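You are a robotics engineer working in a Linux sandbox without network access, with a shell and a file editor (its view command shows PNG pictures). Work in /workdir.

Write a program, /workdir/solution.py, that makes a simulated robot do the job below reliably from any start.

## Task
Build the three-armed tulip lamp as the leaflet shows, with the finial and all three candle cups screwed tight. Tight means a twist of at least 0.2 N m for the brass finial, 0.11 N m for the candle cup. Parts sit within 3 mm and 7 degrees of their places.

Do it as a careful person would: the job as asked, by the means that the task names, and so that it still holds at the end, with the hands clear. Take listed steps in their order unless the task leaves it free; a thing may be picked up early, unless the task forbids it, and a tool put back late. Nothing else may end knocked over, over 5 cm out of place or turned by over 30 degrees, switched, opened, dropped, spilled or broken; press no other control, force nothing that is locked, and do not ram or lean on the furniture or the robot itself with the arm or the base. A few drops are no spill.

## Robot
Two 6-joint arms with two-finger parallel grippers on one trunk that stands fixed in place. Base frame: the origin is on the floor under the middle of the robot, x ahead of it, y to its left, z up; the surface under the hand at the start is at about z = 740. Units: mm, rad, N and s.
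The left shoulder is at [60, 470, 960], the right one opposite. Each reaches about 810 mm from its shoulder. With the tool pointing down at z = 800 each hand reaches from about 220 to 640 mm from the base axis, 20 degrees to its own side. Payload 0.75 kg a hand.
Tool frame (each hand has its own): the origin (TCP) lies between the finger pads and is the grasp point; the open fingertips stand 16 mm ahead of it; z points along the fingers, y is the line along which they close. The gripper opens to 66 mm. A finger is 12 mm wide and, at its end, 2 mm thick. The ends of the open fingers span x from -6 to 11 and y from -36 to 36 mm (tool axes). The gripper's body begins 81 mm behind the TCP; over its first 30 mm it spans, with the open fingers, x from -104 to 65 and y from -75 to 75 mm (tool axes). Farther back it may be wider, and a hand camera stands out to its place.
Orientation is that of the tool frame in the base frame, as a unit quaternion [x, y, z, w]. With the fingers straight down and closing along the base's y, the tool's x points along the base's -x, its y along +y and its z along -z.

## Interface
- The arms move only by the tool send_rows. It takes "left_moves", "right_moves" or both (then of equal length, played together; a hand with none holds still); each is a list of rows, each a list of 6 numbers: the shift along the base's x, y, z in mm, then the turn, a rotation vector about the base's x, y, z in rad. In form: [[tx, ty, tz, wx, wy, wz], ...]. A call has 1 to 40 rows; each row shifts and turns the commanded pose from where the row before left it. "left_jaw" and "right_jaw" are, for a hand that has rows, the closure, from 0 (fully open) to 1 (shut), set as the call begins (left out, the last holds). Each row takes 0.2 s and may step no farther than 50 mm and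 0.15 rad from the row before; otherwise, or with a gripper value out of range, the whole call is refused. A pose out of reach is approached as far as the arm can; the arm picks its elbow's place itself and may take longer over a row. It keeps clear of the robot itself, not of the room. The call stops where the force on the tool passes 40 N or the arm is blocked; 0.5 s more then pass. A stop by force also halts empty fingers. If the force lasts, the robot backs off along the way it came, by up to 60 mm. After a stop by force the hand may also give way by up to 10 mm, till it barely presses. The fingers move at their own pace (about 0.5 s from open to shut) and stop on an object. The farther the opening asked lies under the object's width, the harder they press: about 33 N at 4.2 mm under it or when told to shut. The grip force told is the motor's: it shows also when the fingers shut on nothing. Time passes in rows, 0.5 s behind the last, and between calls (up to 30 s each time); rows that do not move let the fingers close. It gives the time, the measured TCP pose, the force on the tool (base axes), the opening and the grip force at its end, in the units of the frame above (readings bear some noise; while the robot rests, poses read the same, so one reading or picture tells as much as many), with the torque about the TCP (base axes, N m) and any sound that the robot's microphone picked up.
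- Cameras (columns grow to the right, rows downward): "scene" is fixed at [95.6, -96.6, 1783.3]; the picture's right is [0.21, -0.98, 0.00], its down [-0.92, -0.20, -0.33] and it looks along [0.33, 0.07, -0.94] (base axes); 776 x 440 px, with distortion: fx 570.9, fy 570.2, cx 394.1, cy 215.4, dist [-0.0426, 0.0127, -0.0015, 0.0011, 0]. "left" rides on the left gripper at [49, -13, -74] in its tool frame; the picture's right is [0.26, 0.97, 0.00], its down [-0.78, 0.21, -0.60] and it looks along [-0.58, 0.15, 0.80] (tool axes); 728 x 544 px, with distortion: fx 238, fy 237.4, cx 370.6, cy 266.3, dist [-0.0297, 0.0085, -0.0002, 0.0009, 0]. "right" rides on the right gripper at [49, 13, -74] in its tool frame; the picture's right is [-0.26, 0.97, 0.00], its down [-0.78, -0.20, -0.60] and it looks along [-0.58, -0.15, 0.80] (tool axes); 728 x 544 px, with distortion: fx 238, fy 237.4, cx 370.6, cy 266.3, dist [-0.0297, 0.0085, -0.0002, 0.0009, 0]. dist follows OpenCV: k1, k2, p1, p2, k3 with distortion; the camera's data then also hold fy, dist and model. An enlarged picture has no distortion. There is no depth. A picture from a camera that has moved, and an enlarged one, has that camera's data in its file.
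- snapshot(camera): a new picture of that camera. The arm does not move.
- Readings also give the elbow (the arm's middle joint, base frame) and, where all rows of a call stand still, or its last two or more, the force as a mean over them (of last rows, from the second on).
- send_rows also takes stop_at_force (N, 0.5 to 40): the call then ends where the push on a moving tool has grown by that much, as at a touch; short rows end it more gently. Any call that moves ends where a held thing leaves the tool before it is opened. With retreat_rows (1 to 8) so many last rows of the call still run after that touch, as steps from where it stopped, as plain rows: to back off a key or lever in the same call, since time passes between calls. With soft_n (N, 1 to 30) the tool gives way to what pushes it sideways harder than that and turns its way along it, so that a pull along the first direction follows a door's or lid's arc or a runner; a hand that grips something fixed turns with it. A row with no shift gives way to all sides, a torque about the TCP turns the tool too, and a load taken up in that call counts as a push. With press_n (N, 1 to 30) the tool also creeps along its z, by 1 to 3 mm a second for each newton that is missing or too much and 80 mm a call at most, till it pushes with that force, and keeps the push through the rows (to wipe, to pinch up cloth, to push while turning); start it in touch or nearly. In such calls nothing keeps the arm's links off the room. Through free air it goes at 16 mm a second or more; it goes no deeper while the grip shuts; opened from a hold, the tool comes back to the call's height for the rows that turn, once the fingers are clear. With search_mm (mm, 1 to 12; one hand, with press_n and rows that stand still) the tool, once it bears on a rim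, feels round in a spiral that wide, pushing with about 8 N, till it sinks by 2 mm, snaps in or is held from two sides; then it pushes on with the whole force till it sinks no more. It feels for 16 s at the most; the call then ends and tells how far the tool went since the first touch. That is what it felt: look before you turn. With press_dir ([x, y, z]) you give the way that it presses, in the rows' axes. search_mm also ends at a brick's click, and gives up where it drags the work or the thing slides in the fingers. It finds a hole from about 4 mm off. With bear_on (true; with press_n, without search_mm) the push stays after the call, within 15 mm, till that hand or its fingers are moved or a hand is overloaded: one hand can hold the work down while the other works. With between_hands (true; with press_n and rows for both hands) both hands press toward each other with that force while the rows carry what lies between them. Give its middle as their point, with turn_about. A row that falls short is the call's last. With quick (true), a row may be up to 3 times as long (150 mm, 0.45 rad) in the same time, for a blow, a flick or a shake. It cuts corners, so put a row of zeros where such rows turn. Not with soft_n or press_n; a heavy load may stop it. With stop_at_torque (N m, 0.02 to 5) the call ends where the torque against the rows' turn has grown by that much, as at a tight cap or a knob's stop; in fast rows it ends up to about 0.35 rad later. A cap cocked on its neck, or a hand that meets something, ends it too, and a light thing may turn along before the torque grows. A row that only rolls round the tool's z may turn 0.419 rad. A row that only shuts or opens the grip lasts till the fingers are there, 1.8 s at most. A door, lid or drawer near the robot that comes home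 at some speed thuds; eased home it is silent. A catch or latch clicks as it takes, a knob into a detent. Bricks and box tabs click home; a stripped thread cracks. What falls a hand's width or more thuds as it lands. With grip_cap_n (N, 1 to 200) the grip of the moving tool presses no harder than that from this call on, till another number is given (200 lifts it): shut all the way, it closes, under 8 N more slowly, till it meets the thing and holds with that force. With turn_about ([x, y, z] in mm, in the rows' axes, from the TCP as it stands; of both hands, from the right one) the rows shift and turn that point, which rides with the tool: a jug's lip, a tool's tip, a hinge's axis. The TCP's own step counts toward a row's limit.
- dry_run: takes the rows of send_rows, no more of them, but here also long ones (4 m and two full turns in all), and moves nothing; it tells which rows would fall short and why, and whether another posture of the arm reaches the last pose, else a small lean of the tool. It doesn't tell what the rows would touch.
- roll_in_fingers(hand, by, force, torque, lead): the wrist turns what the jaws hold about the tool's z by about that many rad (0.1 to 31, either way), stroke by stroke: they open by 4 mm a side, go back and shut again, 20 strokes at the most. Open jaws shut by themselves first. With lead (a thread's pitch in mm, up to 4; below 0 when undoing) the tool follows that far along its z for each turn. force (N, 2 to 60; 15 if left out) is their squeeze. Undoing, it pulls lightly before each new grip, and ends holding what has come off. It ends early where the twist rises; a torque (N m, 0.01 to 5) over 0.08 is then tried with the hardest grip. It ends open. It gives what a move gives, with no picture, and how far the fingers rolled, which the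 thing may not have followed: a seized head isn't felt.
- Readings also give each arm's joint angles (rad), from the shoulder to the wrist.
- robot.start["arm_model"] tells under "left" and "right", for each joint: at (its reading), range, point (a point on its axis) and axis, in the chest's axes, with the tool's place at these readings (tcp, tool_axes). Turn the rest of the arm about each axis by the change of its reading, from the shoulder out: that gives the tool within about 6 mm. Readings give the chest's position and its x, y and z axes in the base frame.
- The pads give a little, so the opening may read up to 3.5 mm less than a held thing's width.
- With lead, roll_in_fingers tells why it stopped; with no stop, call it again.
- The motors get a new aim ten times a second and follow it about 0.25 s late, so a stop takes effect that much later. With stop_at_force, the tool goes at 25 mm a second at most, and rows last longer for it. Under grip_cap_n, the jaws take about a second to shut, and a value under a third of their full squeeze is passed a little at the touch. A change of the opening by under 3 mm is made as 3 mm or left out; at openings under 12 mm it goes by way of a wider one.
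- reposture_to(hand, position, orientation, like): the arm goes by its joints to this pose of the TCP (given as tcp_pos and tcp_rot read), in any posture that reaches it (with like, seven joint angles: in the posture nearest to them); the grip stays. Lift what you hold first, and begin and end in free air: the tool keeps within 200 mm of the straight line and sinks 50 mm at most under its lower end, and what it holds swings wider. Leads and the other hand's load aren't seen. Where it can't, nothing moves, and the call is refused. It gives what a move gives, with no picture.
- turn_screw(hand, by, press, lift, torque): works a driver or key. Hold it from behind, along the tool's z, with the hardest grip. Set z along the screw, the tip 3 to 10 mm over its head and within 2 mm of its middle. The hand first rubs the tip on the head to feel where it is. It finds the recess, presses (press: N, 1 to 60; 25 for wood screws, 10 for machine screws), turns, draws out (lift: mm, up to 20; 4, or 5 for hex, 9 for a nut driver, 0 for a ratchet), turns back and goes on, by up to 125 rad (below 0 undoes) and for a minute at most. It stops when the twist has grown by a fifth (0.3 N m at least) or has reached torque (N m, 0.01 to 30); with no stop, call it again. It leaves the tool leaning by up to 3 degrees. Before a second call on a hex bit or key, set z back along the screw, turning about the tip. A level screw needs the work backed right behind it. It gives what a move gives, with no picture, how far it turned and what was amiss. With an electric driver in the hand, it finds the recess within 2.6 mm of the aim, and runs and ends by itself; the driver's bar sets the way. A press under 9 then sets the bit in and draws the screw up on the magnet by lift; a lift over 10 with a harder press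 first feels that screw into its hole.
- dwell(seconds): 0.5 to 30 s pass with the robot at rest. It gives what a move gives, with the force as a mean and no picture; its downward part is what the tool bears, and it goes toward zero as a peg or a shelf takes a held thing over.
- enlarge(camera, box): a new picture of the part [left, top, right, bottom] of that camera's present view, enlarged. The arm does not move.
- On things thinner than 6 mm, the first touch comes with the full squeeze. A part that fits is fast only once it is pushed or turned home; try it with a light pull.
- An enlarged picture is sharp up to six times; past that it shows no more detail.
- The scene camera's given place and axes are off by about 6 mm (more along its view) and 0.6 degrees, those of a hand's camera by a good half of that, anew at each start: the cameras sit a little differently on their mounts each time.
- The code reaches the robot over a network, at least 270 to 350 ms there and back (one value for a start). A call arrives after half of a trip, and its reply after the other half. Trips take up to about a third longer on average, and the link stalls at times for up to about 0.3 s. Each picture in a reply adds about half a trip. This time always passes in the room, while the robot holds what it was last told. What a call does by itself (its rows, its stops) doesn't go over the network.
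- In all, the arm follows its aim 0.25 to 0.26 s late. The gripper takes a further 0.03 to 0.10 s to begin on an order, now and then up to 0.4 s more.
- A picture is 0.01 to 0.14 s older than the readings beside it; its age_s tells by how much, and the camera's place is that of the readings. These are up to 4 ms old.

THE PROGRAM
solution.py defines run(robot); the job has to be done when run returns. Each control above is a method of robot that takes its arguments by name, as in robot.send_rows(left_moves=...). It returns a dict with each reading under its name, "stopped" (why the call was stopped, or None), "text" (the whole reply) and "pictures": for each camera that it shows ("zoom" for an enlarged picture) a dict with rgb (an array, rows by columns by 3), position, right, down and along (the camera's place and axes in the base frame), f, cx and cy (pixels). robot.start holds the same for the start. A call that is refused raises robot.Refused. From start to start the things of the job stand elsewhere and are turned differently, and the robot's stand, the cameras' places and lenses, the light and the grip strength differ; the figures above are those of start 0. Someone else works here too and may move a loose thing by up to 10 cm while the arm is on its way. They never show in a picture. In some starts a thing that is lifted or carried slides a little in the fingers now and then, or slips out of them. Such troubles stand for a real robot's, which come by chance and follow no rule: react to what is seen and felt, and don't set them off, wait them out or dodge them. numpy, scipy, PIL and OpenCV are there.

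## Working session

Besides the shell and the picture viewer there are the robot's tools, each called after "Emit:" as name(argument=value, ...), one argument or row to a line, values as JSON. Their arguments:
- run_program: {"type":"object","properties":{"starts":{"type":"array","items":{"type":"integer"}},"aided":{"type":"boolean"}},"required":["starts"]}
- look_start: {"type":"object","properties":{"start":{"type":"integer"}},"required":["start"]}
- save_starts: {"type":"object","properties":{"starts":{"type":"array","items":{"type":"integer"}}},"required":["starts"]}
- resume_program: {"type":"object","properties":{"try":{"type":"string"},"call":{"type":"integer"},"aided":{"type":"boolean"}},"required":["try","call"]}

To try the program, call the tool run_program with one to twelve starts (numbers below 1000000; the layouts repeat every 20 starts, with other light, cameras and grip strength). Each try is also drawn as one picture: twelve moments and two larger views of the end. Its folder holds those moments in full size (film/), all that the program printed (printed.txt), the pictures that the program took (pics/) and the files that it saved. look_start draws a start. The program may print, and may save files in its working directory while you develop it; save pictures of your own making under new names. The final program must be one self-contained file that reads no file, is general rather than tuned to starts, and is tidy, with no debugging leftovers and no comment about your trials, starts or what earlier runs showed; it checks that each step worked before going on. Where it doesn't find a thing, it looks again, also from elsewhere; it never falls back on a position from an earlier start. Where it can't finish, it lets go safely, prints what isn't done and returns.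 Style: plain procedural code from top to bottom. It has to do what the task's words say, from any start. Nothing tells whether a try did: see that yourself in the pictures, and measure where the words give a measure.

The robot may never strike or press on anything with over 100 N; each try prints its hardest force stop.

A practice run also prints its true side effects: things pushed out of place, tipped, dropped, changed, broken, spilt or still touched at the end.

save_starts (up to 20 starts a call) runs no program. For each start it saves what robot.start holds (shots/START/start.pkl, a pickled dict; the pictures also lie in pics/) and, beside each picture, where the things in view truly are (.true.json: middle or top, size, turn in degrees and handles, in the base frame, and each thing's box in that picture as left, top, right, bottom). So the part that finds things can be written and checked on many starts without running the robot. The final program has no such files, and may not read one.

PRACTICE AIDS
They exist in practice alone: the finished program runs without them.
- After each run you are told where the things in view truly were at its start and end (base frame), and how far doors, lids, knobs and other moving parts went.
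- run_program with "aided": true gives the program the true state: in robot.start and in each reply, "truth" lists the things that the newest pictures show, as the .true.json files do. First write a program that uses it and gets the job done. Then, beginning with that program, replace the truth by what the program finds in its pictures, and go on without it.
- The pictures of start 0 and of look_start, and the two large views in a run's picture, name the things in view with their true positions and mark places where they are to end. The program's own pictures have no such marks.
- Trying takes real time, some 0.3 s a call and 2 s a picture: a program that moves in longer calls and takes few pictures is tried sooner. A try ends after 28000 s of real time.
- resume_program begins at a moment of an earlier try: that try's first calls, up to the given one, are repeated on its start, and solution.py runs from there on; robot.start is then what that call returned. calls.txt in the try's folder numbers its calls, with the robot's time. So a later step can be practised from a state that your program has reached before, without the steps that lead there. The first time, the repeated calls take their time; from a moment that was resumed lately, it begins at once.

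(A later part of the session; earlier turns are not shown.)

```bash
cd /workdir; sed -n 401,760p src/h_job.py
```

```text
        move(hand, raised(T, entry + 12), 8, free=False)
    raise Trouble(f'the {kind} does not go into its place')


def leave_on_lamp(world, hand, branch):
    """Stops pressing; the held part now belongs to the lamp."""
    kind, at = hand['held']['kind'], tool_pose(hand) @ hand['held']['pose']
    above = off_seat(world, kind, branch, at)[1]
    T = raised(seated(world, kind, branch, at), PARTS[kind]['thread'] or above * (above > 2.5))
    relax(hand)
    thing = part_with(world, hand, 'built', T, SEATS[kind][3], built(world, SEATS[kind][0], branch))
    thing['branch'] = branch
    loosen(world, things_of(world, 'built'), (0.5, 0.5, 0, 0, 0, 0.008), built(world, 'foot')['pose'][:3, 3])
    return thing


def screw_grip(hand, thing, wrist):
    """The pose in which the tool holds a screw from straight above, with the wrist's last joint at that angle."""
    T = thing['pose'] @ PARTS[thing['kind']]['grips'][0]['pose']
    T = T @ upright(0, 0, 0, yaw_of(inv(T) @ tool_pose(hand)) - hand['q'][5])
    q = joints_for(hand, T, hand['q'] * (1, 1, 1, 1, 1, 0))
    return T @ upright(0, 0, 0, wrist - (0 if q is None else q[5]))


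def take_again(world, hand, thing, wrist, squeeze):
    """Opens the fingers, winds the wrist back to that angle and grips the screw anew."""
    kind, grip = thing['kind'], PARTS[thing['kind']]['grips'][0]
    off = difference(screw_grip(hand, thing, hand['q'][5]), tool_pose(hand))
    set_jaw(hand, opening(grip))
    if np.linalg.norm(off[:3]) < 15 and np.linalg.norm(off[3:5]) < 0.08:
        move(hand, raised(tool_pose(hand), 8), 8, free=False)
        roll(hand, wrist - hand['q'][5], 2)
    else:
        back_off(world, hand)
        travel(world, hand, clear_above(screw_grip(hand, thing, wrist), thing, 10))
    if not any(look_at_lamp(world, hand, marks_of(world, kind, thing['branch']), thing)):
        raise Trouble(f'the {kind} is not where it was')
    T = screw_grip(hand, thing, hand['q'][5])
    close_in(hand, T, 1.8)
    shut_on(hand, kind, grip, squeeze)
    return T


def tighten(hand, T, needed):
    """Turns the gripped screw in small steps while bearing down on it, so that the lamp stays put;
    tells whether it took well more than the needed twist, beyond the wrist's own friction."""
    move(hand, raised(T, -10), 5, free=False)
    felt, wanted = [0.0, 0.0], needed + 0.085
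    while len(felt) < 32 and np.mean(felt[-2:]) < wanted:
        roll(hand, 0.03 if felt[-1] < wanted else 0.005, 2)
        felt.append(hand['twist'] - 0.035)
    roll(hand, -felt[-1] / 10)
    relax(hand, 2)
    return np.mean(felt[-2:]) >= wanted or np.mean(sorted(felt)[-4:]) > needed + 0.045


def stroke(world, hand, thing, slowly):
    """Turns a screw with a light grip; tells whether it ran freely all the way."""
    span = 1.9 if slowly else 2.7
    take_again(world, hand, thing, -span, 15 if slowly else 12)
    relax(hand, 4)
    start = hand['q'][5]
    ran = roll(hand, min(span - start, 2 * span), pace=0.1 if slowly else 0.4, stop_at_torque=0.07)
    thing['pose'] = raised(thing['pose'], -(hand['q'][5] - start) / (2 * np.pi))
    loosen(world, [thing], (0, 0, 0.3, 0, 0, 0), thing['pose'][:3, 3])
    return ran


def align_hub(world, hand, finial):
    """The hub is loose on the stem till the finial is tight. If it has turned too far, takes it by a socket and turns it back."""
    hub = built(world, 'hub')
    angle = wrap(world['site'][2] - yaw_of(hub['pose']), deg(120))
    if not -0.2 < angle < 0.3:
        draw_off(hand, finial)
        grip = choose_grip(world, hand, hub)
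        if grip:
            reach_for(world, hand, hub, grip)
            for _ in range(4):
                hub['pose'] = hub['pose'] @ upright(0, 0, 0, angle / 4)
                move(hand, hub['pose'] @ hand['grip']['pose'], 6, free=False)
            relax(hand)
            draw_off(hand, hub)
            find_lamp(world, hand)


def screw(world, hand, thing):
    """Runs a part down its thread, stroke by stroke and the last ones slowly, and tightens it."""
    kind = thing['kind']

    def height():
        return off_seat(world, kind, thing['branch'], thing['pose'])[1]
    for _ in range(18):
        if kind == 'finial' and height() < 2.5:
            align_hub(world, hand, thing)
        if not stroke(world, hand, thing, height() < 1.5) or height() < -1.2:
            T = take_again(world, hand, thing, -1.0, 200)
            if height() < 2.5 and tighten(hand, T, PARTS[kind]['tight']):
                thing['tight'] = True
                return
    raise Trouble(f'the {kind} does not get tight')


def press_home(world, hand, thing):
    """Grips a part that has stuck above its seat and pushes it down."""
    kind, grip = thing['kind'], choose_grip(world, hand, thing)
    if grip is None:
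        raise Trouble(f'the {kind} cannot be reached to press it home')
    reach_for(world, hand, thing, grip)
    seat = seated(world, kind, thing['branch'], thing['pose'])
    lower(hand, seat @ hand['grip']['pose'], np.inf, 0, PARTS[kind]['push'])
    relax(hand)
    shift, stack = seat @ inv(thing['pose']), with_riders(world, thing)
    for other in stack:
        other['pose'] = shift @ other['pose']
    loosen(world, stack, SEATS[kind][3], seat[:3, 3])
    draw_off(hand, thing)


def fetch(world, kind, seat):
    """Lifts a loose part of this kind for its seat, after moving it to a better place if need be; gives the hand.
    It takes first one that has not been tried yet, stands upright, is clear of the robot and near the seat."""
    loose, rise = things_of(world, 'loose', kind), PARTS[kind]['entry'] + 25
    if not loose:
        raise Trouble(f'no {kind} is found')
    thing = min(loose, key=lambda thing: (thing.get('tries', 0), fallen(thing['pose']), middle_of(thing)[0] < 240,
                                          np.linalg.norm(middle_of(thing) - seat[:3, 3])))
    thing['tries'] = thing.get('tries', 0) + 1
    if fallen(thing['pose']):
        thing = look_closer(world, thing)
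    for _ in range(5):
        for side in sides_for(kind) if kind == 'arm' or not fallen(thing['pose']) else ():
            hand = take_turn(world, side)
            grip = choose_grip(world, hand, thing, seat, rise)
            if grip:
                pick_up(world, hand, thing, grip, seat, rise)
                lift(world, hand)
                return hand
        thing = rearrange(world, thing, seat) or make_room(world, thing)
    raise Trouble(f'the {kind} cannot be brought to the lamp')


def mount(world, kind, branch):
    """Fits a part to the lamp, going on from wherever an earlier attempt has left it."""
    part, thing = PARTS[kind], built(world, kind, branch)
    hand = next((hand for hand in world['hands'].values() if hand['held']), None)
    fresh = thing is None
    if fresh:
        hand = take_turn(world, hand['side']) if hand else fetch(world, kind, seat_of(world, kind, branch))
        insert(world, hand, branch)
        thing = leave_on_lamp(world, hand, branch)
        if not part['thread'] or hand['side'] != part['side']:
            draw_off(hand, thing)
    if part['thread'] or not fresh:
        hand = take_turn(world, part['side'])
    for attempt in range(3):
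        if part['thread'] and (attempt or not thing.get('tight')):
            screw(world, hand, thing)
            draw_off(hand, thing)
        elif attempt:
            press_home(world, hand, thing)
        if not inspect(world, hand, thing):
            if len(with_riders(world, thing)) == 1 and not thing.get('tight'):
                forget(world, thing)
            raise Trouble(f'the {kind} is not seen in its place')
        if thing['sound']:
            look_round(world, hand)
            if kind == 'cup':
                inspect(world, hand, built(world, 'arm', branch))
            elif kind == 'finial' or not open_places(world):
                find_lamp(world, hand)
            return
    raise Trouble(f'the {kind} does not sit in its place')


def choose_site(world):
    """Where the lamp is to stand, and the direction of its first arm, so that both hands reach all its studs."""
    fixed = np.vstack([cloud_of(thing) for thing in things_of(world, 'loose', 'arm')] + [carry(T, P) for P, T in racks(world)])
    left, right = (world['hands'][side]['points'][1, :2] for side in ('left', 'right'))
    options = []
    for x, y, yaw in product((265, 280, 295), np.arange(-140, 20, 5), deg(np.arange(15, 100, 5))):
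        around = yaw + deg([0, 120, 240])
        studs = (x, y) + 95 * np.c_[np.cos(around), np.sin(around)]
        far_left, far_right = (np.linalg.norm(studs - shoulder, axis=1).max() for shoulder in (left, right))
        cramped = np.linalg.norm(fixed[:, :2] - (x, y), axis=1).min() < PARTS['foot']['radius'] + 16
        options.append((cramped, far_left + 5 * max(far_right - 550, 0), (x, y, yaw)))
    return min(options)[2]


def take_stock(world):
    """Calibrates the hands' cameras, finds all parts and the leaflet, and chooses the lamp's site."""
    for side in ('left', 'right'):
        hand, views = take_turn(world, side), []
        for k in (1, 0):
            go_to_lookout(world, hand, k)
            views.append(photograph(world, hand))
        find_mount(hand, views)
        survey(world, side, [kind for kind in PARTS if PARTS[kind]['side'] == side], 5)
        for k in (6, 0, 4, 7):
            if not world['leaflet']:
                go_to_lookout(world, hand, k)
                world['leaflet'] = find_leaflet(photograph(world, hand), camera_pose(hand))
    find_all(world)
    if missing(world, 'foot') or not racks(world):
        raise Trouble('the foot or the racks are not found')
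    across = [middle_of(thing)[1] for thing in world['things']]
    world['span'], world['site'] = (min(across), max(across) + 10), choose_site(world)


def place_foot(world):
    """Clears the site and slides the heavy foot there, taking some of its weight."""
    if missing(world, 'foot'):
        raise Trouble('the foot is not found')
    for thing in things_of(world, 'loose'):
        if thing['kind'] != 'foot' and known(world, thing) and not in_rack(thing) and in_the_way(world, thing['kind'], middle_of(thing)[:2]):
            if not rearrange(world, thing):
                raise Trouble(f"the {thing['kind']} cannot be moved out of the foot's way")
    hand, (x, y, yaw) = take_turn(world, 'right'), world['site']
    foot, goal = next(iter(things_of(world, 'loose', 'foot')), None), upright(x, y, TABLE, yaw)
    grip = foot and choose_grip(world, hand, foot, goal, 80)
    if not grip:
        raise Trouble('there is no way to take the foot')
    pick_up(world, hand, foot, grip, goal, 80)
    spin = best_spin(world, hand, goal, 60)
    if spin is None:
        raise Trouble('the foot is held so that it cannot be put in its place')
    slide_to(hand, goal @ spin @ inv(hand['held']['pose']))
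    check_grip(world, hand)
    leave_standing(world, hand, goal).update(state='built', branch=0, sound=True)


def slide_to(hand, T):
    """Slides what the tool grips over the table, taking some of its weight."""
    move(hand, raised(tool_pose(hand), 7), 4, free=False)
    move(hand, raised(T, 7), 8, free=False)
    move(hand, T, 4, free=False)


def astray(world):
    """The shift that would bring the lamp back to its site."""
    return np.r_[world['site'][:2] - built(world, 'foot')['pose'][:2, 3], 0]


def shift_lamp(world):
    """Slides the lamp by its tight finial back to where both hands reach it."""
    hand, finial = take_turn(world, 'right'), built(world, 'finial')
    world['shifts'] += 1
    T = take_again(world, hand, finial, 0, 200)
    slide_to(hand, pose(astray(world)) @ T)
    relax(hand)
    for thing in things_of(world, 'built'):
        thing['pose'] = pose(-miss_of(hand, T) * (1, 1, 0)) @ thing['pose']
    draw_off(hand, finial)
    find_lamp(world, hand)


def next_step(world):
    """Does the next step; of three like ones, that farthest from the hand, so that the others are not in its way."""
    kind, holding = open_places(world)[0][0], things_of(world, 'held')
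    if world['site'] is None:
        take_stock(world)
    elif kind == 'foot':
        place_foot(world)
    elif kind in ('arm', 'pan', 'cup', 'candle') and world['shifts'] < 3 and np.linalg.norm(astray(world)) > 22 and not holding:
        shift_lamp(world)
    else:
        shoulder = world['hands'][PARTS[kind]['side']]['points'][1]
        branches = [branch for other, branch in open_places(world) if other == kind and not (holding and built(world, kind, branch))]
        mount(world, kind, max(branches, key=lambda k: np.linalg.norm(seat_of(world, kind, k)[:3, 3] - shoulder)))


# ---------------------------------------------------------------- when something has gone wrong

def free_hand(world, hand, keep_arm=False):
    """Gets a hand clear of everything and has it put down what it still holds."""
    held = hand['held']
    if held:
        set_jaw(hand, 0, PARTS[held['kind']]['squeeze'])
        if not gripping(hand):
            forget(world, held)
            hand['held'] = None
        elif held['kind'] == 'foot':
            leave_standing(world, hand, resting('foot'))
    if not hand['held'] and hand['width'] < 63:
        relax(hand)
        set_jaw(hand, min(hand['width'] + 12, 66))
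    back_off(world, hand)
    if not hand['held']:
        set_jaw(hand, 66)
    elif not (keep_arm and held['kind'] == 'arm'):
        kind, at = held['kind'], tool_pose(hand) @ held['pose']
        as_held = [spot @ resting(kind, at[:3, :3]) for spot in free_spots(world, hand, kind, at[:3, 3])]
        put_down(world, hand, resting_places(world, hand, kind, at[:3, 3]) + as_held)


def find_in_place(world, hand):
    """Looks whether the missing part that is next to be fitted has dropped into a seat."""
    kind = open_places(world)[0][0]
    for branch in range(PARTS[kind]['count']):
        if kind in SEATS and missing(world, kind) and not built(world, kind, branch):
            T = raised(seat_of(world, kind, branch), PARTS[kind]['thread'])
            thing = enter(world, kind, 'built', T, SEATS[kind][3], built(world, SEATS[kind][0], branch))
            thing['branch'] = branch
            if not inspect(world, hand, thing, 0.45):
                forget(world, thing)


def recover(world, failures):
    """Frees the hands after a step that went wrong, and finds out where things are now.
    A part that has been tried twice in vain is looked for anew."""
    hand = world['hands'][world['turn']]
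    free_hand(world, hand, keep_arm=failures == 1)
    for thing in things_of(world, 'loose'):
        if thing.get('tries', 0) > 1:
            forget(world, thing)
    look_round(world, hand)
    if built(world, 'foot'):
        find_lamp(world, hand)
    if not hand['held']:
        find_all(world)
        if open_places(world):
            find_in_place(world, take_turn(world, sides_for(open_places(world)[0][0])[0]))


def withdraw(world):
    """Leaves the hands empty and clear of everything."""
    for hand in world['hands'].values():
        for _ in range(3):
            try:
                free_hand(world, hand)
                park(world, hand)
                break
            except (Trouble, hand['robot'].Refused) as trouble:
                print(trouble)


def build(world):
    """Does one step after the other; after a step that went wrong it finds out how things stand and goes on."""
    failures, steps = 0, 0
    while open_places(world) and failures < 7 and steps < 70:
        steps += 1
        try:
            if failures:
                recover(world, failures)
            if open_places(world):
                next_step(world)
            failures = 0
        except (Trouble, world['hands']['left']['robot'].Refused) as trouble:
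            print(f'{trouble}; looking again')
            failures += 1


def run(robot):
    world = new_world(robot)
    build(world)
    withdraw(world)
    left = [kind for kind, _ in open_places(world)]
    print('Not done: ' + ', '.join(left) if left else 'The lamp is built.')
```

```bash
cd /workdir; cat src/f_see.py
```

```text
# ---------------------------------------------------------------- keeping track of the things
# One Kalman filter holds the errors of both arms and the poses of all things, so that every
# picture places what it shows and calibrates the arm that took it. A thing is 'loose' on the
# table, 'built' into the lamp, or 'held'; the pose of a held thing is given in the tool's frame.
# A part that is taken out of its rack leaves a thing in the state 'rack' behind.

ARM_SPREAD = np.array([0.012, 0.015, 0.015, 0.05, 0.06, 0.07, 15, 15, 15, 0.8, 0.8, 0.8, 0.003, 0.003, 0.003])
PLATFORM = ((-200, -620, 700), (170, 620, 826))
WORK_AREA = np.array([(180, -760), (760, 520)])


def new_world(robot):
    hands = {side: new_hand(robot, side, slice(15 * i, 15 * i + 15)) for i, side in enumerate(('left', 'right'))}
    doubt = np.diag(np.tile(ARM_SPREAD, 2) ** 2)
    for hand in hands.values():
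        G = np.zeros((3, 30))
        G[:, hand['slot']] = error_steps(hand)[:3]
        doubt -= doubt @ G.T @ np.linalg.solve(G @ doubt @ G.T + 6 ** 2 * np.eye(3), G @ doubt)
    return dict(hands=hands, doubt=doubt, things=[], leaflet=[], site=None, turn='right', shifts=0)


def error_steps(hand):
    """How each of the arm's errors moves its tool."""
    T, J = forward(hand, hand['q'] + hand['error'][:6])
    return np.hstack([J, np.eye(6)[:, :3], both(T)])


def camera_pose(hand, tool=None):
    return (tool_pose(hand) if tool is None else tool) @ hand['mount']


def things_of(world, state, kind=None):
    return [thing for thing in world['things'] if thing['state'] == state and kind in (None, thing['kind'])]


def known(world, thing):
    return any(thing is other for other in world['things'])


def standing(world):
    return things_of(world, 'loose') + things_of(world, 'built')


def fallen(T):
    return lean_of(T) > 0.4


def in_rack(thing):
    return thing['kind'] in RACKS and not fallen(thing['pose']) and abs(thing['pose'][2, 3] - RACKS[thing['kind']][0]) < 3.5


def cloud_of(thing):
    return carry(thing['pose'], PARTS[thing['kind']]['cloud'])


def middle_of(thing):
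    return carry(thing['pose'], PARTS[thing['kind']]['middle'])


def enter(world, kind, state, T, spread, base=None):
    """Adds a thing that is known to within spread, either by itself or on a base that it moves with."""
    doubt, n = world['doubt'], len(world['doubt'])
    G = np.zeros((6, n))
    if base is not None:
        G[:, base['slot']] = lever(base['pose'][:3, 3], T[:3, 3])
    world['doubt'] = np.block([[doubt, doubt @ G.T], [G @ doubt, G @ doubt @ G.T + np.diag(np.square(spread))]])
    thing = dict(kind=kind, state=state, pose=T, slot=slice(n, n + 6))
    world['things'].append(thing)
    return thing


def forget(world, thing):
    world['things'] = [other for other in world['things'] if other is not thing]
    gone = thing['slot']
    world['doubt'] = np.delete(np.delete(world['doubt'], gone, 0), gone, 1)
    for other in world['things']:
        if other['slot'].start > gone.start:
            other['slot'] = slice(other['slot'].start - 6, other['slot'].stop - 6)


def loosen(world, things, spread, about):
    """These things may have shifted and turned together about a point, by about spread."""
    G = np.zeros((len(world['doubt']), 6))
    for thing in things:
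        G[thing['slot']] = lever(about, thing['pose'][:3, 3])
    world['doubt'] = world['doubt'] + G @ np.diag(np.square(spread)) @ G.T


def racks(world, kind=None):
    """The corners of the racks' blocks, each with the pose that it stands in."""
    stands = things_of(world, 'rack', kind) + [thing for thing in things_of(world, 'loose', kind) if in_rack(thing)]
    return [(P, thing['pose']) for thing in stands for P in RACKS[thing['kind']][1]]


def scenery(world, hand, tool=None, without=None):
    """Everything that may hide a thing from this hand's camera, in that camera's frame."""
    back, to_tool = inv(camera_pose(hand, tool)), inv(hand['mount'])
    items = finger_items(hand['width'], to_tool)
    items += [(hull(P), 'wood', back @ T) for P, T in racks(world) + [(corners(*PLATFORM), pose())]]
    placed = [(thing, back @ thing['pose']) for thing in standing(world)]
    if hand['held']:
        placed.append((hand['held'], to_tool @ hand['held']['pose']))
    return items + [(s, m, T) for thing, T in placed if thing is not without for s, m, _ in PARTS[thing['kind']]['items']]


def photograph(world, hand, points=None, margin=10.0):
    """A new view: the whole picture, or enlarged around these points of the room."""
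    robot, side = hand['robot'], hand['side']
    if points is None:
        picture = robot.snapshot(camera=side)['pictures'][side]
    else:
        lens, C = hand['lens'], carry(inv(camera_pose(hand)), points)
        uv = np.clip(project(lens, C), 0, lens['size'])
        scale = lens['f'] / max(np.median(C[:, 2]), 40)
        part_of = np.clip(((np.ptp(uv, axis=0) + 2 * margin * scale) / lens['size']).max(), max(0.2, scale / 7), 0.9)
        size = np.rint(part_of * lens['size'])
        corner = np.clip(np.rint((uv.min(0) + uv.max(0) - size) / 2), 0, lens['size'] - size)
        picture = robot.enlarge(camera=side, box=[int(v) for v in np.r_[corner, corner + size]])['pictures']['zoom']
    view = view_of(picture, hand['gains'])
    hand['q'] = inverse(hand, view['told'] @ inv(hand['told_mount']), hand['q'])[0]
    keep = np.exp(-np.linalg.norm((hand['q'] - hand['seen_at']) * (1, 1, 1, 0.5, 0.5, 0.3)))
    hand['seen_at'] = hand['q']
    rest = slice(hand['slot'].start + 9, hand['slot'].stop)
    hand['error'][9:] *= keep
    world['doubt'][rest] *= keep
    world['doubt'][:, rest] *= keep
    world['doubt'][rest, rest] += (1 - keep ** 2) * np.diag(ARM_SPREAD[9:] ** 2)
    return view


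def find_mount(hand, views):
    """The camera's true place on the gripper, from where it sees the fingers."""
    told, doubt = inv(hand['told_mount']), np.diag(np.square([3, 3, 4.5, 0.007, 0.007, 0.007]))
    results = [refine(view, finger_items(hand['width']), told, (), told, doubt, (16, 12, 8, 6, 4, 2, 1.3, 1)) for view in views]
    hand['mount'] = inv(max(results, key=lambda result: result['share'])['pose'])


def find_leaflet(view, camera):
    """Points on the leaflet, a white board that leans back from its lower edge on the table; none if it is not seen."""
    X = np.stack(np.meshgrid(np.arange(440, 800, 4.0), np.arange(-400, 560, 4.0), TABLE), -1)[:, :, 0]
    uv = project(view, carry(inv(camera), X))
    white = ((sample(likeness(view, 'wax'), uv) > 0.6) & in_picture(view, uv)).astype(np.uint8)
    board = cv2.morphologyEx(cv2.morphologyEx(white, cv2.MORPH_CLOSE, np.ones((3, 3))), cv2.MORPH_OPEN, np.ones((9, 3)))
    table = sample(is_table(view['image']).astype(np.float32), uv)
    edge = X[:, 4:-1][(board[:, 5:] > board[:, 4:-1]) & (table[:, :-5] + table[:, 2:-3] > 0.5)]
    best = (25, None, None)
    for frame in (upright(*at, yaw) for at in edge for yaw in deg(np.arange(-20, 21))):
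        P = carry(inv(frame), edge)
        on_line = P[abs(P[:, 0]) < 4, 1]
        if len(on_line) > best[0]:
            best = len(on_line), frame, on_line
    _, frame, on_line = best
    if frame is None:
        return []
    ends = np.percentile(on_line, [3, 97])
    P = box_cloud((-8, min(ends[0], ends[1] - 430), 0), (-8, max(ends[1], ends[0] + 430), 300), 14)
    return [carry(frame, P + np.outer(P[:, 2], (0.38, 0, 0)))]


def fit_noise(view, T, part):
    """What a fit of a part at the pose T is off by even in a perfect picture."""
    at = carry(T, part['middle'])
    along, distance = unit(at) @ T[:3, :3], np.linalg.norm(at)
    pixel = distance / view['f']
    blur = 0.06 + 0.3 * pixel
    noise = np.diag(np.square([blur] * 3 + [0.005 + 0.7 * blur / part['radius']] * 3))
    noise[:3, :3] += np.outer(along, along) * (distance * (0.002 + (0.02 + 0.9 * pixel) / part['radius'])) ** 2
    return lever(part['middle'], np.zeros(3)) @ noise @ lever(part['middle'], np.zeros(3)).T


def match(world, hand, view, thing):
    """Fits a thing near where it is expected in the view."""
    part, T = PARTS[thing['kind']], thing['pose']
    expected = inv(hand['mount'] if thing['state'] == 'held' else camera_pose(hand)) @ T
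    G = np.zeros((6, len(world['doubt'])))
    G[:, thing['slot']] = np.eye(6)
    if thing['state'] != 'held':
        G[:, hand['slot']] = -lever(tool_pose(hand)[:3, 3], T[:3, 3]) @ error_steps(hand)
    G = both(T).T @ G
    doubt = G @ world['doubt'] @ G.T + fit_noise(view, expected, part)
    result = best_fit(view, part['items'], part['middle'], expected, doubt, scenery(world, hand, without=thing))
    return dict(result, G=G, doubt=doubt)


def learn(world, result):
    hold = np.linalg.inv(result['doubt'])
    spread = world['doubt'] @ result['G'].T
    change = spread @ hold @ result['step']
    world['doubt'] -= spread @ (hold - hold @ np.linalg.solve(result['information'] + hold, hold)) @ spread.T
    world['doubt'] = (world['doubt'] + world['doubt'].T) / 2
    for hand in world['hands'].values():
        hand['error'] += change[hand['slot']]
    for thing in world['things']:
        thing['pose'] = moved(thing['pose'], change[thing['slot']])


def observe(world, hand, view, thing, least=0.4):
    """Looks for a thing where it is expected and learns from it; tells whether it is there."""
    result = match(world, hand, view, thing)
    found = result['count'] >= 30 and result['share'] >= least and result['surprise'] < 6
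    if found:
        learn(world, result)
    return found


def observe_moved(world, hand, view, thing, along, spread, about, least=0.35):
    """Like observe, for a thing that has most likely stayed put but may have moved by spread, along with others."""
    before, still = world['doubt'], match(world, hand, view, thing)
    loosen(world, along, spread, about)
    result = match(world, hand, view, thing)
    if result['share'] < still['share'] + 0.03 + 0.03 * result['surprise'] and still['surprise'] < 3.5:
        world['doubt'], result = before, still
    if result['count'] < 30 or result['share'] < least or result['surprise'] > 6:
        world['doubt'] = before
        return False
    learn(world, result)
    return True


def visible(world, hand, view, thing, tool=None):
    """The share of a thing's outline that is neither hidden nor outside the picture."""
    items, T = PARTS[thing['kind']]['items'], inv(camera_pose(hand, tool)) @ thing['pose']
    if carry(T, PARTS[thing['kind']]['middle'])[2] < 40:
        return 0.0
    seen = sum(len(X) for _, X, _, _ in drawn(view, items, T, scenery(world, hand, tool, thing)))
    return seen and seen / sum(len(X) for _, X, _, _ in drawn(dict(view, f=1.0, centre=view['size'] / 2), items, T))


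def review(world, hand, view):
    """Checks the things nearby against a whole picture, and forgets loose ones that are gone."""
    eye = camera_pose(hand)[:3, 3]
    for thing in sorted(standing(world), key=lambda thing: np.linalg.norm(middle_of(thing) - eye)):
        if np.linalg.norm(middle_of(thing) - eye) < 380 and visible(world, hand, view, thing) > 0.7:
            if not observe(world, hand, view, thing, 0.3) and thing['state'] == 'loose':
                forget(world, thing)


def missing(world, kind):
    return PARTS[kind]['count'] - sum(thing['kind'] == kind and thing['state'] != 'rack' for thing in world['things'])


def resting(kind, R=np.eye(3)):
    """The pose of a part that rests on the table, turned by R, with its middle over the origin."""
    part = PARTS[kind]
    return pose(np.r_[-(R @ part['middle'])[:2], TABLE - (part['cloud'] @ R[2]).min()], R)


def loose_spread(kind, T, propped=False):
    """How well the pose T of a loose part is known from a rough guess; a propped part rests on something else."""
    rise, lean = (7, 0.16) if propped else (1.5, 0.05) if fallen(T) else (0.5, 0.02) if kind in RACKS else (0.1, 0.002)
    return 20, 20, rise, lean, lean, 0.2 if fallen(T) or PARTS[kind]['period'] else 0.001


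def guesses(world, hand, view, kind, stance, way):
    """Poses of a part that rests in this stance near where a line of sight points, each after its score."""
    part, camera, others = PARTS[kind], camera_pose(hand), scenery(world, hand)
    way, centre = camera[:3, :3] @ way, carry(stance, part['middle'])
    distance = (centre[2] - camera[2, 3]) / min(way[2], -0.01)
    at = camera[:3, 3] + distance * way
    if way[2] > -0.55 or distance > 420 or (at[:2] < WORK_AREA[0]).any() or (at[:2] > WORK_AREA[1]).any():
        return []
    radius = np.linalg.norm((carry(stance, part['cloud']) - centre)[:, :2], axis=1).max()
    out = []
    for yaw in np.arange(0, (part['period'] or 0.1) if abs(stance[2, 2]) > 0.99 else 2 * np.pi, deg(15)):
        T = inv(camera) @ upright(*at, yaw) @ pose(-centre) @ stance
        for score, T in slide(view, part['items'], T, others, (12 + radius) * view['f'] / distance):
            middle = carry(camera @ T, part['middle']) - camera[:3, 3]
            middle = camera[:3, 3] + middle * (at[2] - camera[2, 3]) / middle[2]
            out.append((score, kind, upright(*middle, yaw) @ pose(-centre) @ stance))
    return [guess for guess in sorted(out, key=lambda guess: -guess[0])[:2] if guess[0] > 0.4 and vacant(world, *guess[1:])]


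def stances(world, kind):
    """The ways in which a loose part may rest; once the work has begun, it may also have fallen over."""
    usual = pose((0, 0, RACKS[kind][0])) if kind in RACKS else resting(kind)
    return [usual] + [resting(kind, R) for R in PARTS[kind]['falls'] if world['site']]


def confirm(world, hand, view, candidates):
    """Tries candidates against an enlarged picture. The best is a new thing, which it gives, if it fits well and is in plain view."""
    plausible, props = [], [False, True] if world['site'] else [False]
    for _, kind, T in candidates:
        thing = enter(world, kind, 'loose', T, loose_spread(kind, T, props[-1]))
        result = match(world, hand, view, thing)
        if result['share'] > 0.3:
            middle = middle_of(thing)
            plausible.append(dict(kind=kind, pose=upright(*middle, T[2, :3] @ result['step'][3:]) @ pose(-middle) @ T,
                                  plain=visible(world, hand, view, thing) > 0.6))
        forget(world, thing)
    if not any(guess['plain'] for guess in plausible):
        return None
    close, best = photograph(world, hand, np.vstack([cloud_of(guess) for guess in plausible]), 20), (0.43, dict(plain=False), None, None)
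    for guess, propped in product(plausible, props):
        kind, T = guess['kind'], guess['pose']
        thing = enter(world, kind, 'loose', T, loose_spread(kind, T, propped))
        result = match(world, hand, close, thing)
        forget(world, thing)
        score, at = result['share'] - 0.04 * fallen(T) - 0.07 * propped - 0.08 * (kind == 'candle'), camera_pose(hand) @ result['pose']
        if result['surprise'] < 5 and result['count'] >= 60 and score > best[0] and vacant(world, kind, at):
            best = score, guess, propped, result
    _, guess, propped, result = best
    if not guess['plain']:
        return None
    thing = enter(world, guess['kind'], 'loose', guess['pose'], loose_spread(guess['kind'], guess['pose'], propped))
    learn(world, result)
    return thing


def search(world, hand, view, kinds):
    """Looks in a whole picture for missing parts, wherever their colour shows and no known thing explains it."""
    for material in dict.fromkeys(PARTS[kind]['material'] for kind in kinds if missing(world, kind)):
        like = cv2.GaussianBlur(likeness(view, material), (0, 0), 4)
        seeds = np.argwhere((like == ndimage.maximum_filter(like, 25)) & (like > 0.4))
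        mass = cv2.GaussianBlur(like, (0, 0), 15)
        used, tried = [], []
        for seed in seeds[np.argsort(-mass[tuple(seeds.T)])]:
            way = unit(ray(view, seed[::-1]))
            if any(np.linalg.norm(seed - other) < 14 for other in used):
                continue
            used.append(seed)
            known_items = [item for item in scenery(world, hand) if not world['site'] or item[1] in (material, 'black')]
            if blocked(np.zeros((1, 3)), way[None], solids_of(known_items), 5, 600, 0)[0]:
                continue
            candidates = [guess for kind in kinds if PARTS[kind]['material'] == material and missing(world, kind)
                          for stance in stances(world, kind) for guess in guesses(world, hand, view, kind, stance, way)]
            candidates = [(score, kind, T) for score, kind, T in sorted(candidates, key=lambda guess: -guess[0])[:6 if world['site'] else 3]
                          if not any(kind == k and np.linalg.norm(difference(T, at) * SCALE / (1, 1, 1, 1, 1, 4)) < 8 for _, k, at in tried)]
            tried += candidates
            confirm(world, hand, view, candidates)


def vacant(world, kind, T):
    """Whether there is room for a part at the pose T among the known things; one of another colour may lie under it.
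    What is white at or behind the leaflet is the leaflet."""
    middle = carry(T, PARTS[kind]['middle'])
    if kind == 'candle' and any(((abs(P[:, 1] - middle[1]) < 25) & (P[:, 0] < middle[0] + 4)).any() for P in world['leaflet']):
        return False
    return all(np.linalg.norm(cloud_of(thing) - middle, axis=1).min() > 14 and np.linalg.norm((middle_of(thing) - middle)[:2]) > 22
               for thing in standing(world) if thing['pose'][2, 3] < TABLE + 60
               and (PARTS[thing['kind']]['material'] == PARTS[kind]['material'] or not world['site']))
```

```bash
cd /workdir; cat src/d_parts.py src/z_dev.py src/x6.py
```

```text
# ---------------------------------------------------------------- the lamp's parts and the gripper

def corners(lo, hi):
    return np.array([(x, y, z) for x in (lo[0], hi[0]) for y in (lo[1], hi[1]) for z in (lo[2], hi[2])], float)


def foot_shape():
    body = lathe([(0, 0), (68, 0), (68, 4), (66, 7), (48, 12.6), (15, 25.5), (9.2, 36), (15, 45.5), (9, 53.7), (14, 58.5),
                  (14, 60), (4, 60), (4, 119), (3.88, 119.5), (3.88, 130), (3.05, 130.5), (3.05, 132), (0, 132)],
                 rings=(1, 10, 16), gap=1.5)
    return joined((body, pose()), (shape([ring(65, 7.2, 2), ring(66.3, 7.2, 2)]), pose()))


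def bead_shape():
    half = [(4.5, 1.5), (6, 0), (12, 0), (14.5, 3), (17, 6), (18.4, 9), (18.95, 12)]
    return lathe(half + [(19, 14)] + [(r, 28 - z) for r, z in half[::-1]] + half[:1], rings=(0, 1, 2, 12, 13, 14))


def hub_shape():
    lo, hi = (13.7, -6.75, 0), (34.4, 6.75, 20)
    socket = joined((block(lo, hi, 0.45), pose()), (hull(corners((9, -5, 0), (13.7, 5, 19.5))), pose()),
                    (shape(rectangle((16.7, -3.3), (31.4, 3.3), 20, 0.8) + rectangle(lo, hi, 19.7, 1.2)), pose()))
    body = lathe([(4.4, 0), (11, 0), (11, 32), (4.4, 32), (4.4, 0)], rings=(1, 2, 3))
    return joined((body, pose()), *[(socket, upright(0, 0, 0, deg(a))) for a in (0, 120, 240)])


def arm_shape():
    """The origin lies where the tenon meets the head; x points to the stud."""
    knots = np.array([(0.1, 10.7), (1.8, 14), (6.5, 22.5), (13, 25.3), (24.8, 21.4), (30.2, 10), (33, -1), (38.4, -9.8),
                      (51, -13), (67.7, -9.7), (70.9, 1), (70.8, 13)])
    length = np.r_[0, np.cumsum(np.linalg.norm(np.diff(knots, axis=0), axis=1))]
    curve = tube(CubicSpline(length, knots)(np.arange(0, length[-1], 1.2)), 4.7)
    collar = lathe([(0, 14.2), (6, 14.2), (9, 17), (9, 21), (2.9, 21), (2.9, 31.8), (1.95, 33), (0, 33)], rings=(2, 3, 6))
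    return joined((block((-6.2, -2, -19), (6.2, 2, 0), 1.2), pose()), (block((-9.8, -5.4, 0), (9.8, 5.4, 11.7), 2.6), pose()),
                  (curve, pose()), (collar, pose((71, 0, 0))))


def shade_pieces():
    wall = [(0, 0), (17.5, 0), (17.5, 20), (19.8, 27), (24.3, 35), (27.4, 43), (27.5, 52), (25.8, 62), (24.8, 72), (25, 82), (26.6, 91)]
    glass = dict(lathe(wall, rings=(1,), gap=1.6), solids=lathe(wall + [(29.5, 99), (0, 99)])['solids'])
    return [(glass, 'glass'), (shape([ring(28.7, 99.2), ring(27.75, 49.6, 3), ring(27.35, 55.5, 3)]), 'gilt')]


def grips(point, pad, width, cost=0.0, per_tilt=5.0, facings=(0,), tilts=(0, 10, -10, 20, -20, 30, 40), cants=(0,)):
    """Ways to hold a part by a point, where it is that wide, with the point pad of the tool.
    Each gives the tool's pose in the part's frame and how unwelcome it is."""
    ways = []
    for facing, tilt, cant in product(deg(facings), deg(tilts), deg(cants)):
        R = pointing_down(facing, tilt) @ turn((cant, 0, 0))
        ways.append(dict(pose=pose(point - R @ pad, R), pad=np.array(pad, float), width=width,
                         cost=cost + per_tilt * abs(tilt) + 10 * abs(cant) + 0.5 * abs(facing)))
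    return ways


def slanted(point, pad, width, facings=(0,), slope=0.0):
    """Grips from the side, for a part that has fallen over; slope is how far it leans about its y axis at that point."""
    tilts = np.array([35, 40, 45, 50, 55, 60, 65, 75, 90, 105, 120, 125, 130, 135, 140, 145])
    return [dict(way, pose=pose(point, turn((0, deg(slope), 0))) @ way['pose'])
            for way in grips(np.zeros(3), pad, width, 25, 0, facings, np.r_[tilts, -tilts])]


def part(pieces, count, side, ways, squeeze, entry, falls=(), push=5.0, period=0.0, thread=0.0, tight=0.0):
    """entry is the height over its seat at which a part first meets the lamp, and thread that at which its thread
    catches. falls are the turns in degrees by which it may fall over, push is how far the soft arm may be led past it
    to press it in, period the angle after which it looks the same (0 if it is round), and tight the twist it needs."""
    cloud = np.vstack([np.vstack([s['pairs'][:, :3], s['edges'][:, :3]]) for s, _ in pieces])
    cloud = cloud[np.isfinite(cloud).all(1)]
    cloud = cloud[np.unique(np.rint(cloud / 4), axis=0, return_index=True)[1]]
    middle = (cloud.min(0) + cloud.max(0)) / 2 * ((1, 0, 1) if period > np.pi else (0, 0, 1))
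    return dict(items=[(s, material, pose()) for s, material in pieces], material=pieces[0][1], cloud=cloud, middle=middle,
                radius=np.linalg.norm((cloud - middle)[:, :2], axis=1).max(), count=count, side=side,
                grips=sorted(ways, key=lambda way: way['cost']), squeeze=squeeze, entry=entry,
                falls=[turn(deg(fall)) for fall in falls], push=push, period=period, thread=thread, tight=tight)


def leans(*angles):
    return [(0, -angle, 0) for angle in angles]


FINIAL = dict(lathe([(0, 0), (9, 0), (9, 13), (6, 17), (11.9, 22.3), (11.9, 33.5), (2.05, 48), (0, 48)], rings=(1, 2, 6)), rough=0.4)
PAN = lathe([(3.4, 0), (16, 0), (27, 4), (27, 12), (24, 12), (24, 5.6), (13, 3), (3.4, 3), (3.4, 0)], rings=(1, 2, 3, 4, 5, 7))
CUP = lathe([(0, 0), (11, 0), (8.5, 9), (19, 13), (19, 16), (14, 16), (14, 36), (13, 38), (11.9, 38), (10.7, 37), (10.7, 16), (0, 16)],
            rings=(1, 3, 4, 5, 7, 8))
CANDLE = lathe([(0, 0), (8.5, 0), (10, 2), (10, 67.8), (8, 70), (0.7, 70), (0.7, 77.5), (0, 77.5)], rings=(3, 4))
GRIPS = {
    'foot': grips((0, 0, 74), (3, 0, 8), 8),
    'bead': grips((0, 0, 14), (3, 0, 8), 38) + slanted((0, 0, 14), (3.5, 0, 10), 38),
    'hub': grips((26, 0, 12), (3.5, 0, 7), 13.5, facings=(0, 180)) + slanted((27, 0, 12), (3.5, 0, 9), 13.5, (0, 180)),
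    'finial': grips((0, 0, 28), (0, 0, 7), 24, per_tilt=15) + slanted((0, 0, 28), (3.5, 0, 10), 24),
    'arm': grips((3, 0, 7), (3.5, 0, 11.5), 10.5, facings=(0, 180))
    + grips((8, 0, 21), (3.5, 0, 11), 9.4, 14, facings=(0, 180), cants=(0, 10, -10, 20, -20))
    + slanted((31.5, 0, 4), (3.5, 0, 12.5), 9.4, (90, -90), -15),
    'pan': grips((0, 0, 8.5), (3.5, 0, 11), 54) + slanted((0, 0, 6), (3.5, 0, 13), 54),
    'cup': grips((0, 0, 30), (0, 0, 7), 28, per_tilt=15) + slanted((0, 0, 30), (3.5, 0, 10), 28) + slanted((0, 0, 14.5), (3.5, 0, 9), 38),
    'candle': grips((0, 0, 50), (3, 0, 5), 20) + slanted((0, 0, 42), (3.5, 0, 11), 20),
    'shade': grips((0, 0, 99), (3, 0, 0), 57) + slanted((0, 0, 47), (3, 0, 6), 55),
}
PARTS = {
    'foot': part([(foot_shape(), 'brass')], 1, 'right', GRIPS['foot'], 200, 0),
    'bead': part([(bead_shape(), 'turquoise')], 1, 'right', GRIPS['bead'], 25, 72, leans(90)),
    'hub': part([(hub_shape(), 'brass')], 1, 'right', GRIPS['hub'], 200, 44, leans(90, 135, 180), push=10, period=deg(120)),
    'finial': part([(FINIAL, 'brass')], 1, 'right', GRIPS['finial'], 25, 12, leans(86), thread=7, tight=0.2),
    'arm': part([(arm_shape(), 'brass')], 3, 'left', GRIPS['arm'], 200, 19, [(83, 0, 0), (-83, 0, 0)], push=18, period=deg(360)),
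    'pan': part([(PAN, 'copper')], 3, 'left', GRIPS['pan'], 20, 12, leans(80, 180)),
    'cup': part([(CUP, 'brass')], 3, 'right', GRIPS['cup'], 25, 9, leans(58, 104, 180), thread=3, tight=0.11),
    'candle': part([(CANDLE, 'wax')], 3, 'left', GRIPS['candle'], 15, 22, leans(90), push=8),
    'shade': part(shade_pieces(), 3, 'right', GRIPS['shade'], 15, 77, leans(89, 180)),
}
# The wooden racks, in the frame of a part that stands in them, and that frame's height.
RACKS = {'arm': (776.0, [corners((-11, -8, -26), (11, 8, -0.5)), corners((-15, -28, -36), (15, 28, -26))]),
         'candle': (745.0, [corners((-17, -17, -5), (17, 17, 17))])}
GRIPPER_BODY = [corners((-35, -75, -130), (35, 75, -81)), corners((-104, -32, -140), (65, 32, -81)),
                corners((35, -28, -95), (66, 28, -66)), corners((-40, -40, -230), (40, 40, -130))]


def finger_corners(width):
    """For each finger the corners of its tip, its waist and its root."""
    tip = [(-1.4, -0.1, 16), (8.85, -0.1, 16), (8.85, 0.8, 16), (-1.4, 0.8, 16)]
    waist = [(-15.5, 3.67, -25), (17, 3.67, -25), (17, 18.5, -25), (-15.5, 18.5, -25)]
    root = [(x, y, z) for x, z in ((-23, -52), (26, -52), (-16, -72), (20, -72)) for y in (6, 28)]
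    return [[(np.array(P) + (0, width / 2, 0)) * (1, side, 1) for P in (tip, waist, root)] for side in (1, -1)]


def finger_items(width, T=np.eye(4)):
    items = []
    for tip, waist, root in finger_corners(width):
        edges = [line(tip[0], waist[0]), line(tip[2], waist[2]), line(tip[0], tip[1], 0.5)]
        items.append((shape(edges, solids=hull(np.r_[tip, waist])['solids'] + hull(np.r_[waist, root])['solids']), 'black', T))
    return items


@lru_cache
def gripper_hulls(*widths):
    """The convex pieces of the gripper, as it opens from one width to the other: corners and face planes."""
    fingers = np.concatenate([[np.r_[tip, waist] for tip, waist, _ in finger_corners(width)] for width in widths], 1)
    roots = np.concatenate([[np.r_[waist, root] for _, waist, root in finger_corners(width)] for width in widths], 1)
    return [(P, np.unique(ConvexHull(P).equations.round(4), axis=0)) for P in (*GRIPPER_BODY, *fingers, *roots)]


# ================================================================ development only
import pickle as _pk, time as _tm, os as _os, traceback as _tb
_D = dict(n=0, t=0.0, shots=0, log=None, sheet=[])
def _p(*a):
    if _D['log'] is None: _D['log'] = open('dev.txt', 'w')
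    print('[%d %.0fs]' % (_D['n'], _D['t']), *a, file=_D['log'], flush=True)
def _f(v, n=1): return '(' + ' '.join('%.*f' % (n, x) for x in np.ravel(v)) + ')'
def _s(v): return _f(v[:3], 2) + _f(np.array(v[3:]) * 1000, 0)
def _truth(truth):
    known = _D.setdefault('truth', [])
    for t in truth:
        same = [k for k in known if k['name'] == t['name'] and not k.get('used')]
        k = min(same, key=lambda k: np.linalg.norm(np.subtract(k['centre'], t['centre'])), default=None)
        if k is None or np.linalg.norm(np.subtract(k['centre'], t['centre'])) > 2.5 or abs(k['tilt'] - t['tilt']) > 2 or ('foot' in t['name'] and abs(k['yaw'] - t['yaw']) > 1.5):
            if k is not None or _D['n'] > 60: _p('      TRUTH', t['name'], _f(t['centre'], 0), 'yaw', t['yaw'], 'tilt', t['tilt'])
            if k is not None and ('foot' in t['name'] or np.linalg.norm(np.subtract(k['centre'], t['centre'])) < 40): known.remove(k)
            known.append(dict(t))
class _Log:
    def __init__(s, robot):
        s._r = robot; s.start = robot.start; s.Refused = robot.Refused; s.f = open('log.pkl', 'wb')
    def __getattr__(s, name):
        fn = getattr(s._r, name)
        def call(**kw):
            _D['n'] += 1
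            r = fn(**kw); _D['t'] = r.get('t', _D['t'])
            if name in ('snapshot', 'enlarge'): _D['pics'] = _D.get('pics', 0) + 1
            _pk.dump((_D['n'], name, kw, {k: v for k, v in r.items() if k != 'pictures'}), s.f); s.f.flush()
            if r.get('truth'): _truth(r['truth'])
            odd = [k for k in r if ' ' in k and 'allow a turn' not in k and 'joint' not in k and 'chest' not in k and 'mean force' not in k and 'stops so far' not in k]
            if name == 'dry_run': _p('   dry', r['text'][:10], r['text'][25:100])
            elif r.get('stopped') and 'torque grew' not in r['stopped']: _p('REPLY', r['stopped'][:75])
            elif odd and name != 'enlarge' and not r.get('stopped'): _p('REPLY', str({k[:20]: r[k] for k in odd})[:130])
            return r
        return call
def _overlay(view, items, T, others, label):
    im = np.clip(view['image'][..., ::-1], 0, 255).astype(np.uint8)
    d = drawn(view, items, T, others)
    _D['shots'] += 1
    if not d: return
    uv = np.vstack([project(view, carry(T, X)) for _, X, _, _ in d])
    lo = np.maximum(uv.min(0) - 20, 0).astype(int); hi = np.minimum(uv.max(0) + 20, view['size']).astype(int)
    k = 400 / (hi - lo).max(); im = cv2.resize(im[lo[1]:hi[1], lo[0]:hi[0]], None, fx=k, fy=k, interpolation=cv2.INTER_CUBIC)
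    for m, X, N, outer in d:
        uv = project(view, carry(T, X)); o, s = edges_across(view, m, uv, unit((N @ T[:3, :3].T)[:, :2]), outer, 3)
        for p, g in zip(uv, (s * np.exp(-0.5 * (o / 1.2) ** 2)).max(1)):
            cv2.circle(im, tuple(int(x) for x in np.rint(((p - lo + 0.5) * k - 0.5) * 16)), 15, (255, 0, 0) if g > 0.2 else (0, 0, 255), -1, cv2.LINE_AA, 4)
    out = np.zeros((400, 400, 3), np.uint8); im = im[::-1, ::-1][:400, :400]; out[:im.shape[0], :im.shape[1]] = im
    cv2.putText(out, label, (2, 13), 0, 0.45, (0, 255, 255), 1)
    _os.makedirs('fits', exist_ok=True)
    cv2.imwrite('fits/%04d_%s.jpg' % (_D['shots'], '_'.join(label.split()[:2])), out)
_view_of = view_of
def view_of(picture, gains):
    return dict(_view_of(picture, gains), index=_D.get('pics', 0), gains=gains)
_scenery = scenery
def scenery(world, hand, tool=None, without=None):
    _D['scene'] = (dict(things=[t if t is not without else dict(t, state='rack') for t in world['things'] if t is not without or t['state'] == 'loose' and in_rack(t)]),
                   dict(hand, robot=None, held=None if hand['held'] is without else hand['held']))
    return _scenery(world, hand, tool, without)
_best_fit = best_fit
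def best_fit(view, items, middle, expected, doubt, others):
    r = _best_fit(view, items, middle, expected, doubt, others)
    kind = next((k for k in PARTS if PARTS[k]['items'] is items), '?')
    import sys
    who = sys._getframe(1).f_code.co_name
    if who == 'match': who = sys._getframe(2).f_code.co_name
    if who.startswith('observe'): who = sys._getframe(3).f_code.co_name
    label = '%d %s %s z%.1f sh%.2f n%d su%.1f' % (_D['n'], kind, who, view['f'] / 238, r['share'], r['count'], r['surprise'])
    _p('   fit#%d' % (_D['shots'] + 1), label, _s(r['step']))
    _overlay(view, items, r['pose'], others, label)
    if 'ff' not in _D: _D['ff'] = open('fits.pkl', 'wb')
    _pk.dump(dict(no=_D['shots'], label=label, kind=kind, who=who, index=view['index'], gains=view['gains'], expected=expected, doubt=doubt, scene=_D['scene'], result=r), _D['ff']); _D['ff'].flush()
    return r
_follow = follow
def follow(hand, path, free=True, rest=1):
    _follow(hand, path, free, rest)
    T = tool_pose(hand, path[-1])
    _p('  move', hand['side'][0], len(path), 'free' if free else 'touch', _f(T[:3, 3]), 'miss', _s(step_between(tool_pose(hand), T)), 'F', _f(hand.get('force', [0]), 0))
_take_reading = take_reading
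def take_reading(hand, reply):
    _take_reading(hand, reply); hand['force'] = reply[hand['side'] + '_ft_force']
def report(world):
    for hand in world['hands'].values():
        _p(hand['side'], 'error', _f(hand['error'][:6] * 1000, 0), _f(hand['error'][6:9]), _s(hand['error'][9:]), 'friction', _f(hand['friction'], 2), 'mount', _s(difference(hand['told_mount'], hand['mount'])))
    for t in world['things']:
        _p(t['kind'], t['state'], _f(middle_of(t)), 'z %.1f yaw %.0f lean %.1f' % (t['pose'][2, 3], np.degrees(yaw_of(t['pose'])), np.degrees(lean_of(t['pose']))))
    print('missing', {k: missing(world, k) for k in PARTS if missing(world, k)}, 't', _D['t'], 'calls', _D['n'], 'cpu', round(_tm.process_time()))
def _save(world, tag):
    w = dict(world, hands={s: dict(h, robot=None) for s, h in world['hands'].items()})
    _pk.dump(w, open('state_%04d_%s.pkl' % (_D['n'], tag), 'wb'))
def _wrap(name, after=None, before=None):
    fn = globals()[name]
    def w(*a, **k):
        b = before(*a, **k) if before else None
        r = fn(*a, **k)
        if after: after(r, b, *a, **k)
        return r
    globals()[name] = w
class Trouble(Exception):
    def __init__(s, text): super().__init__(text); _p('TROUBLE', text)
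_wrap('lower', lambda r, b, *a: _D.update(reached=r))
_wrap('press_in', lambda r, b, world, hand, branch, T: _p('REACHED', hand['held']['kind'], branch, '%.1f' % _D['reached'], r, _s(difference(seat_of(world, hand['held']['kind'], branch), tool_pose(hand) @ hand['held']['pose']))))
_wrap('roll', lambda r, b, hand, *a, **k: _D.setdefault('felt', []).append(hand['twist'] - 0.035) or _D.update(rolled=hand['q'][5] - b), lambda hand, *a, **k: hand['q'][5])
_wrap('tighten', lambda r, b, hand, *a: _p('TIGHTEN', r, _f(_D['felt'][:-1], 2), 'turned %.3f' % (hand['q'][5] - b)), lambda hand, *a: _D.update(felt=[]) or hand['q'][5])
_wrap('stroke', lambda r, b, world, hand, thing, slowly: _p('STROKE', thing['kind'], r, '%.2f' % _D['rolled'], 'twist %.2f' % hand['twist'], _f(off_seat(world, thing['kind'], thing['branch'], thing['pose']))))
_wrap('inspect', lambda r, b, world, hand, thing, *a: _p('BUILT', thing['kind'], thing['branch'], r, thing.get('sound'), _s(difference(seat_of(world, thing['kind'], thing['branch']), thing['pose']))))
_wrap('leave_on_lamp', lambda r, b, world, hand, branch: _save(world, 'in_%s%d' % (r['kind'], branch)))
_wrap('mount', lambda r, b, world, kind, branch: _save(world, 'done_%s%d' % (kind, branch)))
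_wrap('lift', lambda r, b, world, hand: _save(world, 'lifted_%s' % hand['held']['kind']))
_wrap('place_foot', lambda r, b, world: _save(world, 'done_foot'))
_wrap('take_stock', lambda r, b, world: (_save(world, 'survey'), report(world), _p('SITE', _f(world['site'], 2), 'leaflet', [_f(P[P[:, 2] < 741][[0, -1], :2], 0) for P in world['leaflet']])))
_wrap('recover', None, lambda world, n: _save(world, 'recover%d' % n))
_wrap('withdraw', lambda r, b, world: report(world))
_wrap('choose_grip', lambda r, b, world, hand, thing, *a: _p('GRIP', hand['side'], thing['kind'], _f(middle_of(thing), 0), 'lean %.0f' % np.degrees(lean_of(thing['pose'])), r and ('cost %.1f tool lean %.0f' % (r['cost'], 180 - np.degrees(lean_of(thing['pose'] @ r['pose'])))), 'cpu %.1f' % (_tm.process_time() - b)), lambda *a: _tm.process_time())
_wrap('shift_lamp', None, lambda world: _p('SHIFT', _f(astray(world))))
_wrap('align_hub', lambda r, b, world, *a: abs(b - yaw_of(built(world, 'hub')['pose'])) > 0.01 and _p('SHIFT hub', '%.0f %.0f' % (np.degrees(b), np.degrees(yaw_of(built(world, 'hub')['pose'])))), lambda world, *a: yaw_of(built(world, 'hub')['pose']))
_wrap('put_down', lambda r, b, *a: _p('PUT', r['kind'], _f(middle_of(r), 0), 'lean %.0f' % np.degrees(lean_of(r['pose']))))
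_wrap('confirm', lambda t, b, world, *a: t and world['site'] and _p('FOUND', t['kind'], _f(middle_of(t), 0), 'lean %.0f' % np.degrees(lean_of(t['pose'])), 'axis', _f(t['pose'][:3, 2], 2)))
def _resumed(world):
    if 'recover' in _TAG:
        try: recover(world, int(_TAG[-1]))
        except Trouble: pass
    build(world); withdraw(world)
_run = run
def run(robot):
    try:
        if robot.start['t'] > 1:
            import base64
            _D['n'], world = _pk.loads(base64.b64decode(_RESUME)); r = _Log(robot)
            for h in world['hands'].values(): h['robot'] = r
            world.setdefault('leaflet', [])
            _resumed(world)
        else:
            _run(_Log(robot))
    except Exception:
        _p(_tb.format_exc()); print(_tb.format_exc()[-700:])

import sys as _sys
_DROP = dict(kinds=('arm',), share=1.0, until=None, done=set(), rng=None)
_follow2 = follow
def follow(hand, path, free=True, rest=1):
    held = hand['held']
    if held and held['kind'] in _DROP['kinds'] and len(path) > 12 and _sys._getframe(2).f_code.co_name == 'insert':
        key = (held['kind'], _sys._getframe(2).f_locals['branch'])
        if _DROP['rng'] is None: _DROP['rng'] = np.random.default_rng(int(abs(hand['q']).sum() * 1e6))
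        if key not in _DROP['done']:
            _DROP['done'].add(key)
            if _DROP['rng'].random() < _DROP['share'] * (2 if PARTS[held['kind']]['count'] == 1 else 1):
                _follow2(hand, path[:_DROP['rng'].integers(2, len(path))], False, 0)
                _p('DROP', held['kind'], _f(carry(tool_pose(hand) @ held['pose'], PARTS[held['kind']]['middle']), 0))
                set_jaw(hand, 66)
                raise Trouble('dropped ' + held['kind'])
    _follow2(hand, path, free, rest)
_open_places = open_places
def open_places(world):
    places = _open_places(world)
    return places if not places or places[0][0] != _DROP['until'] else []
```

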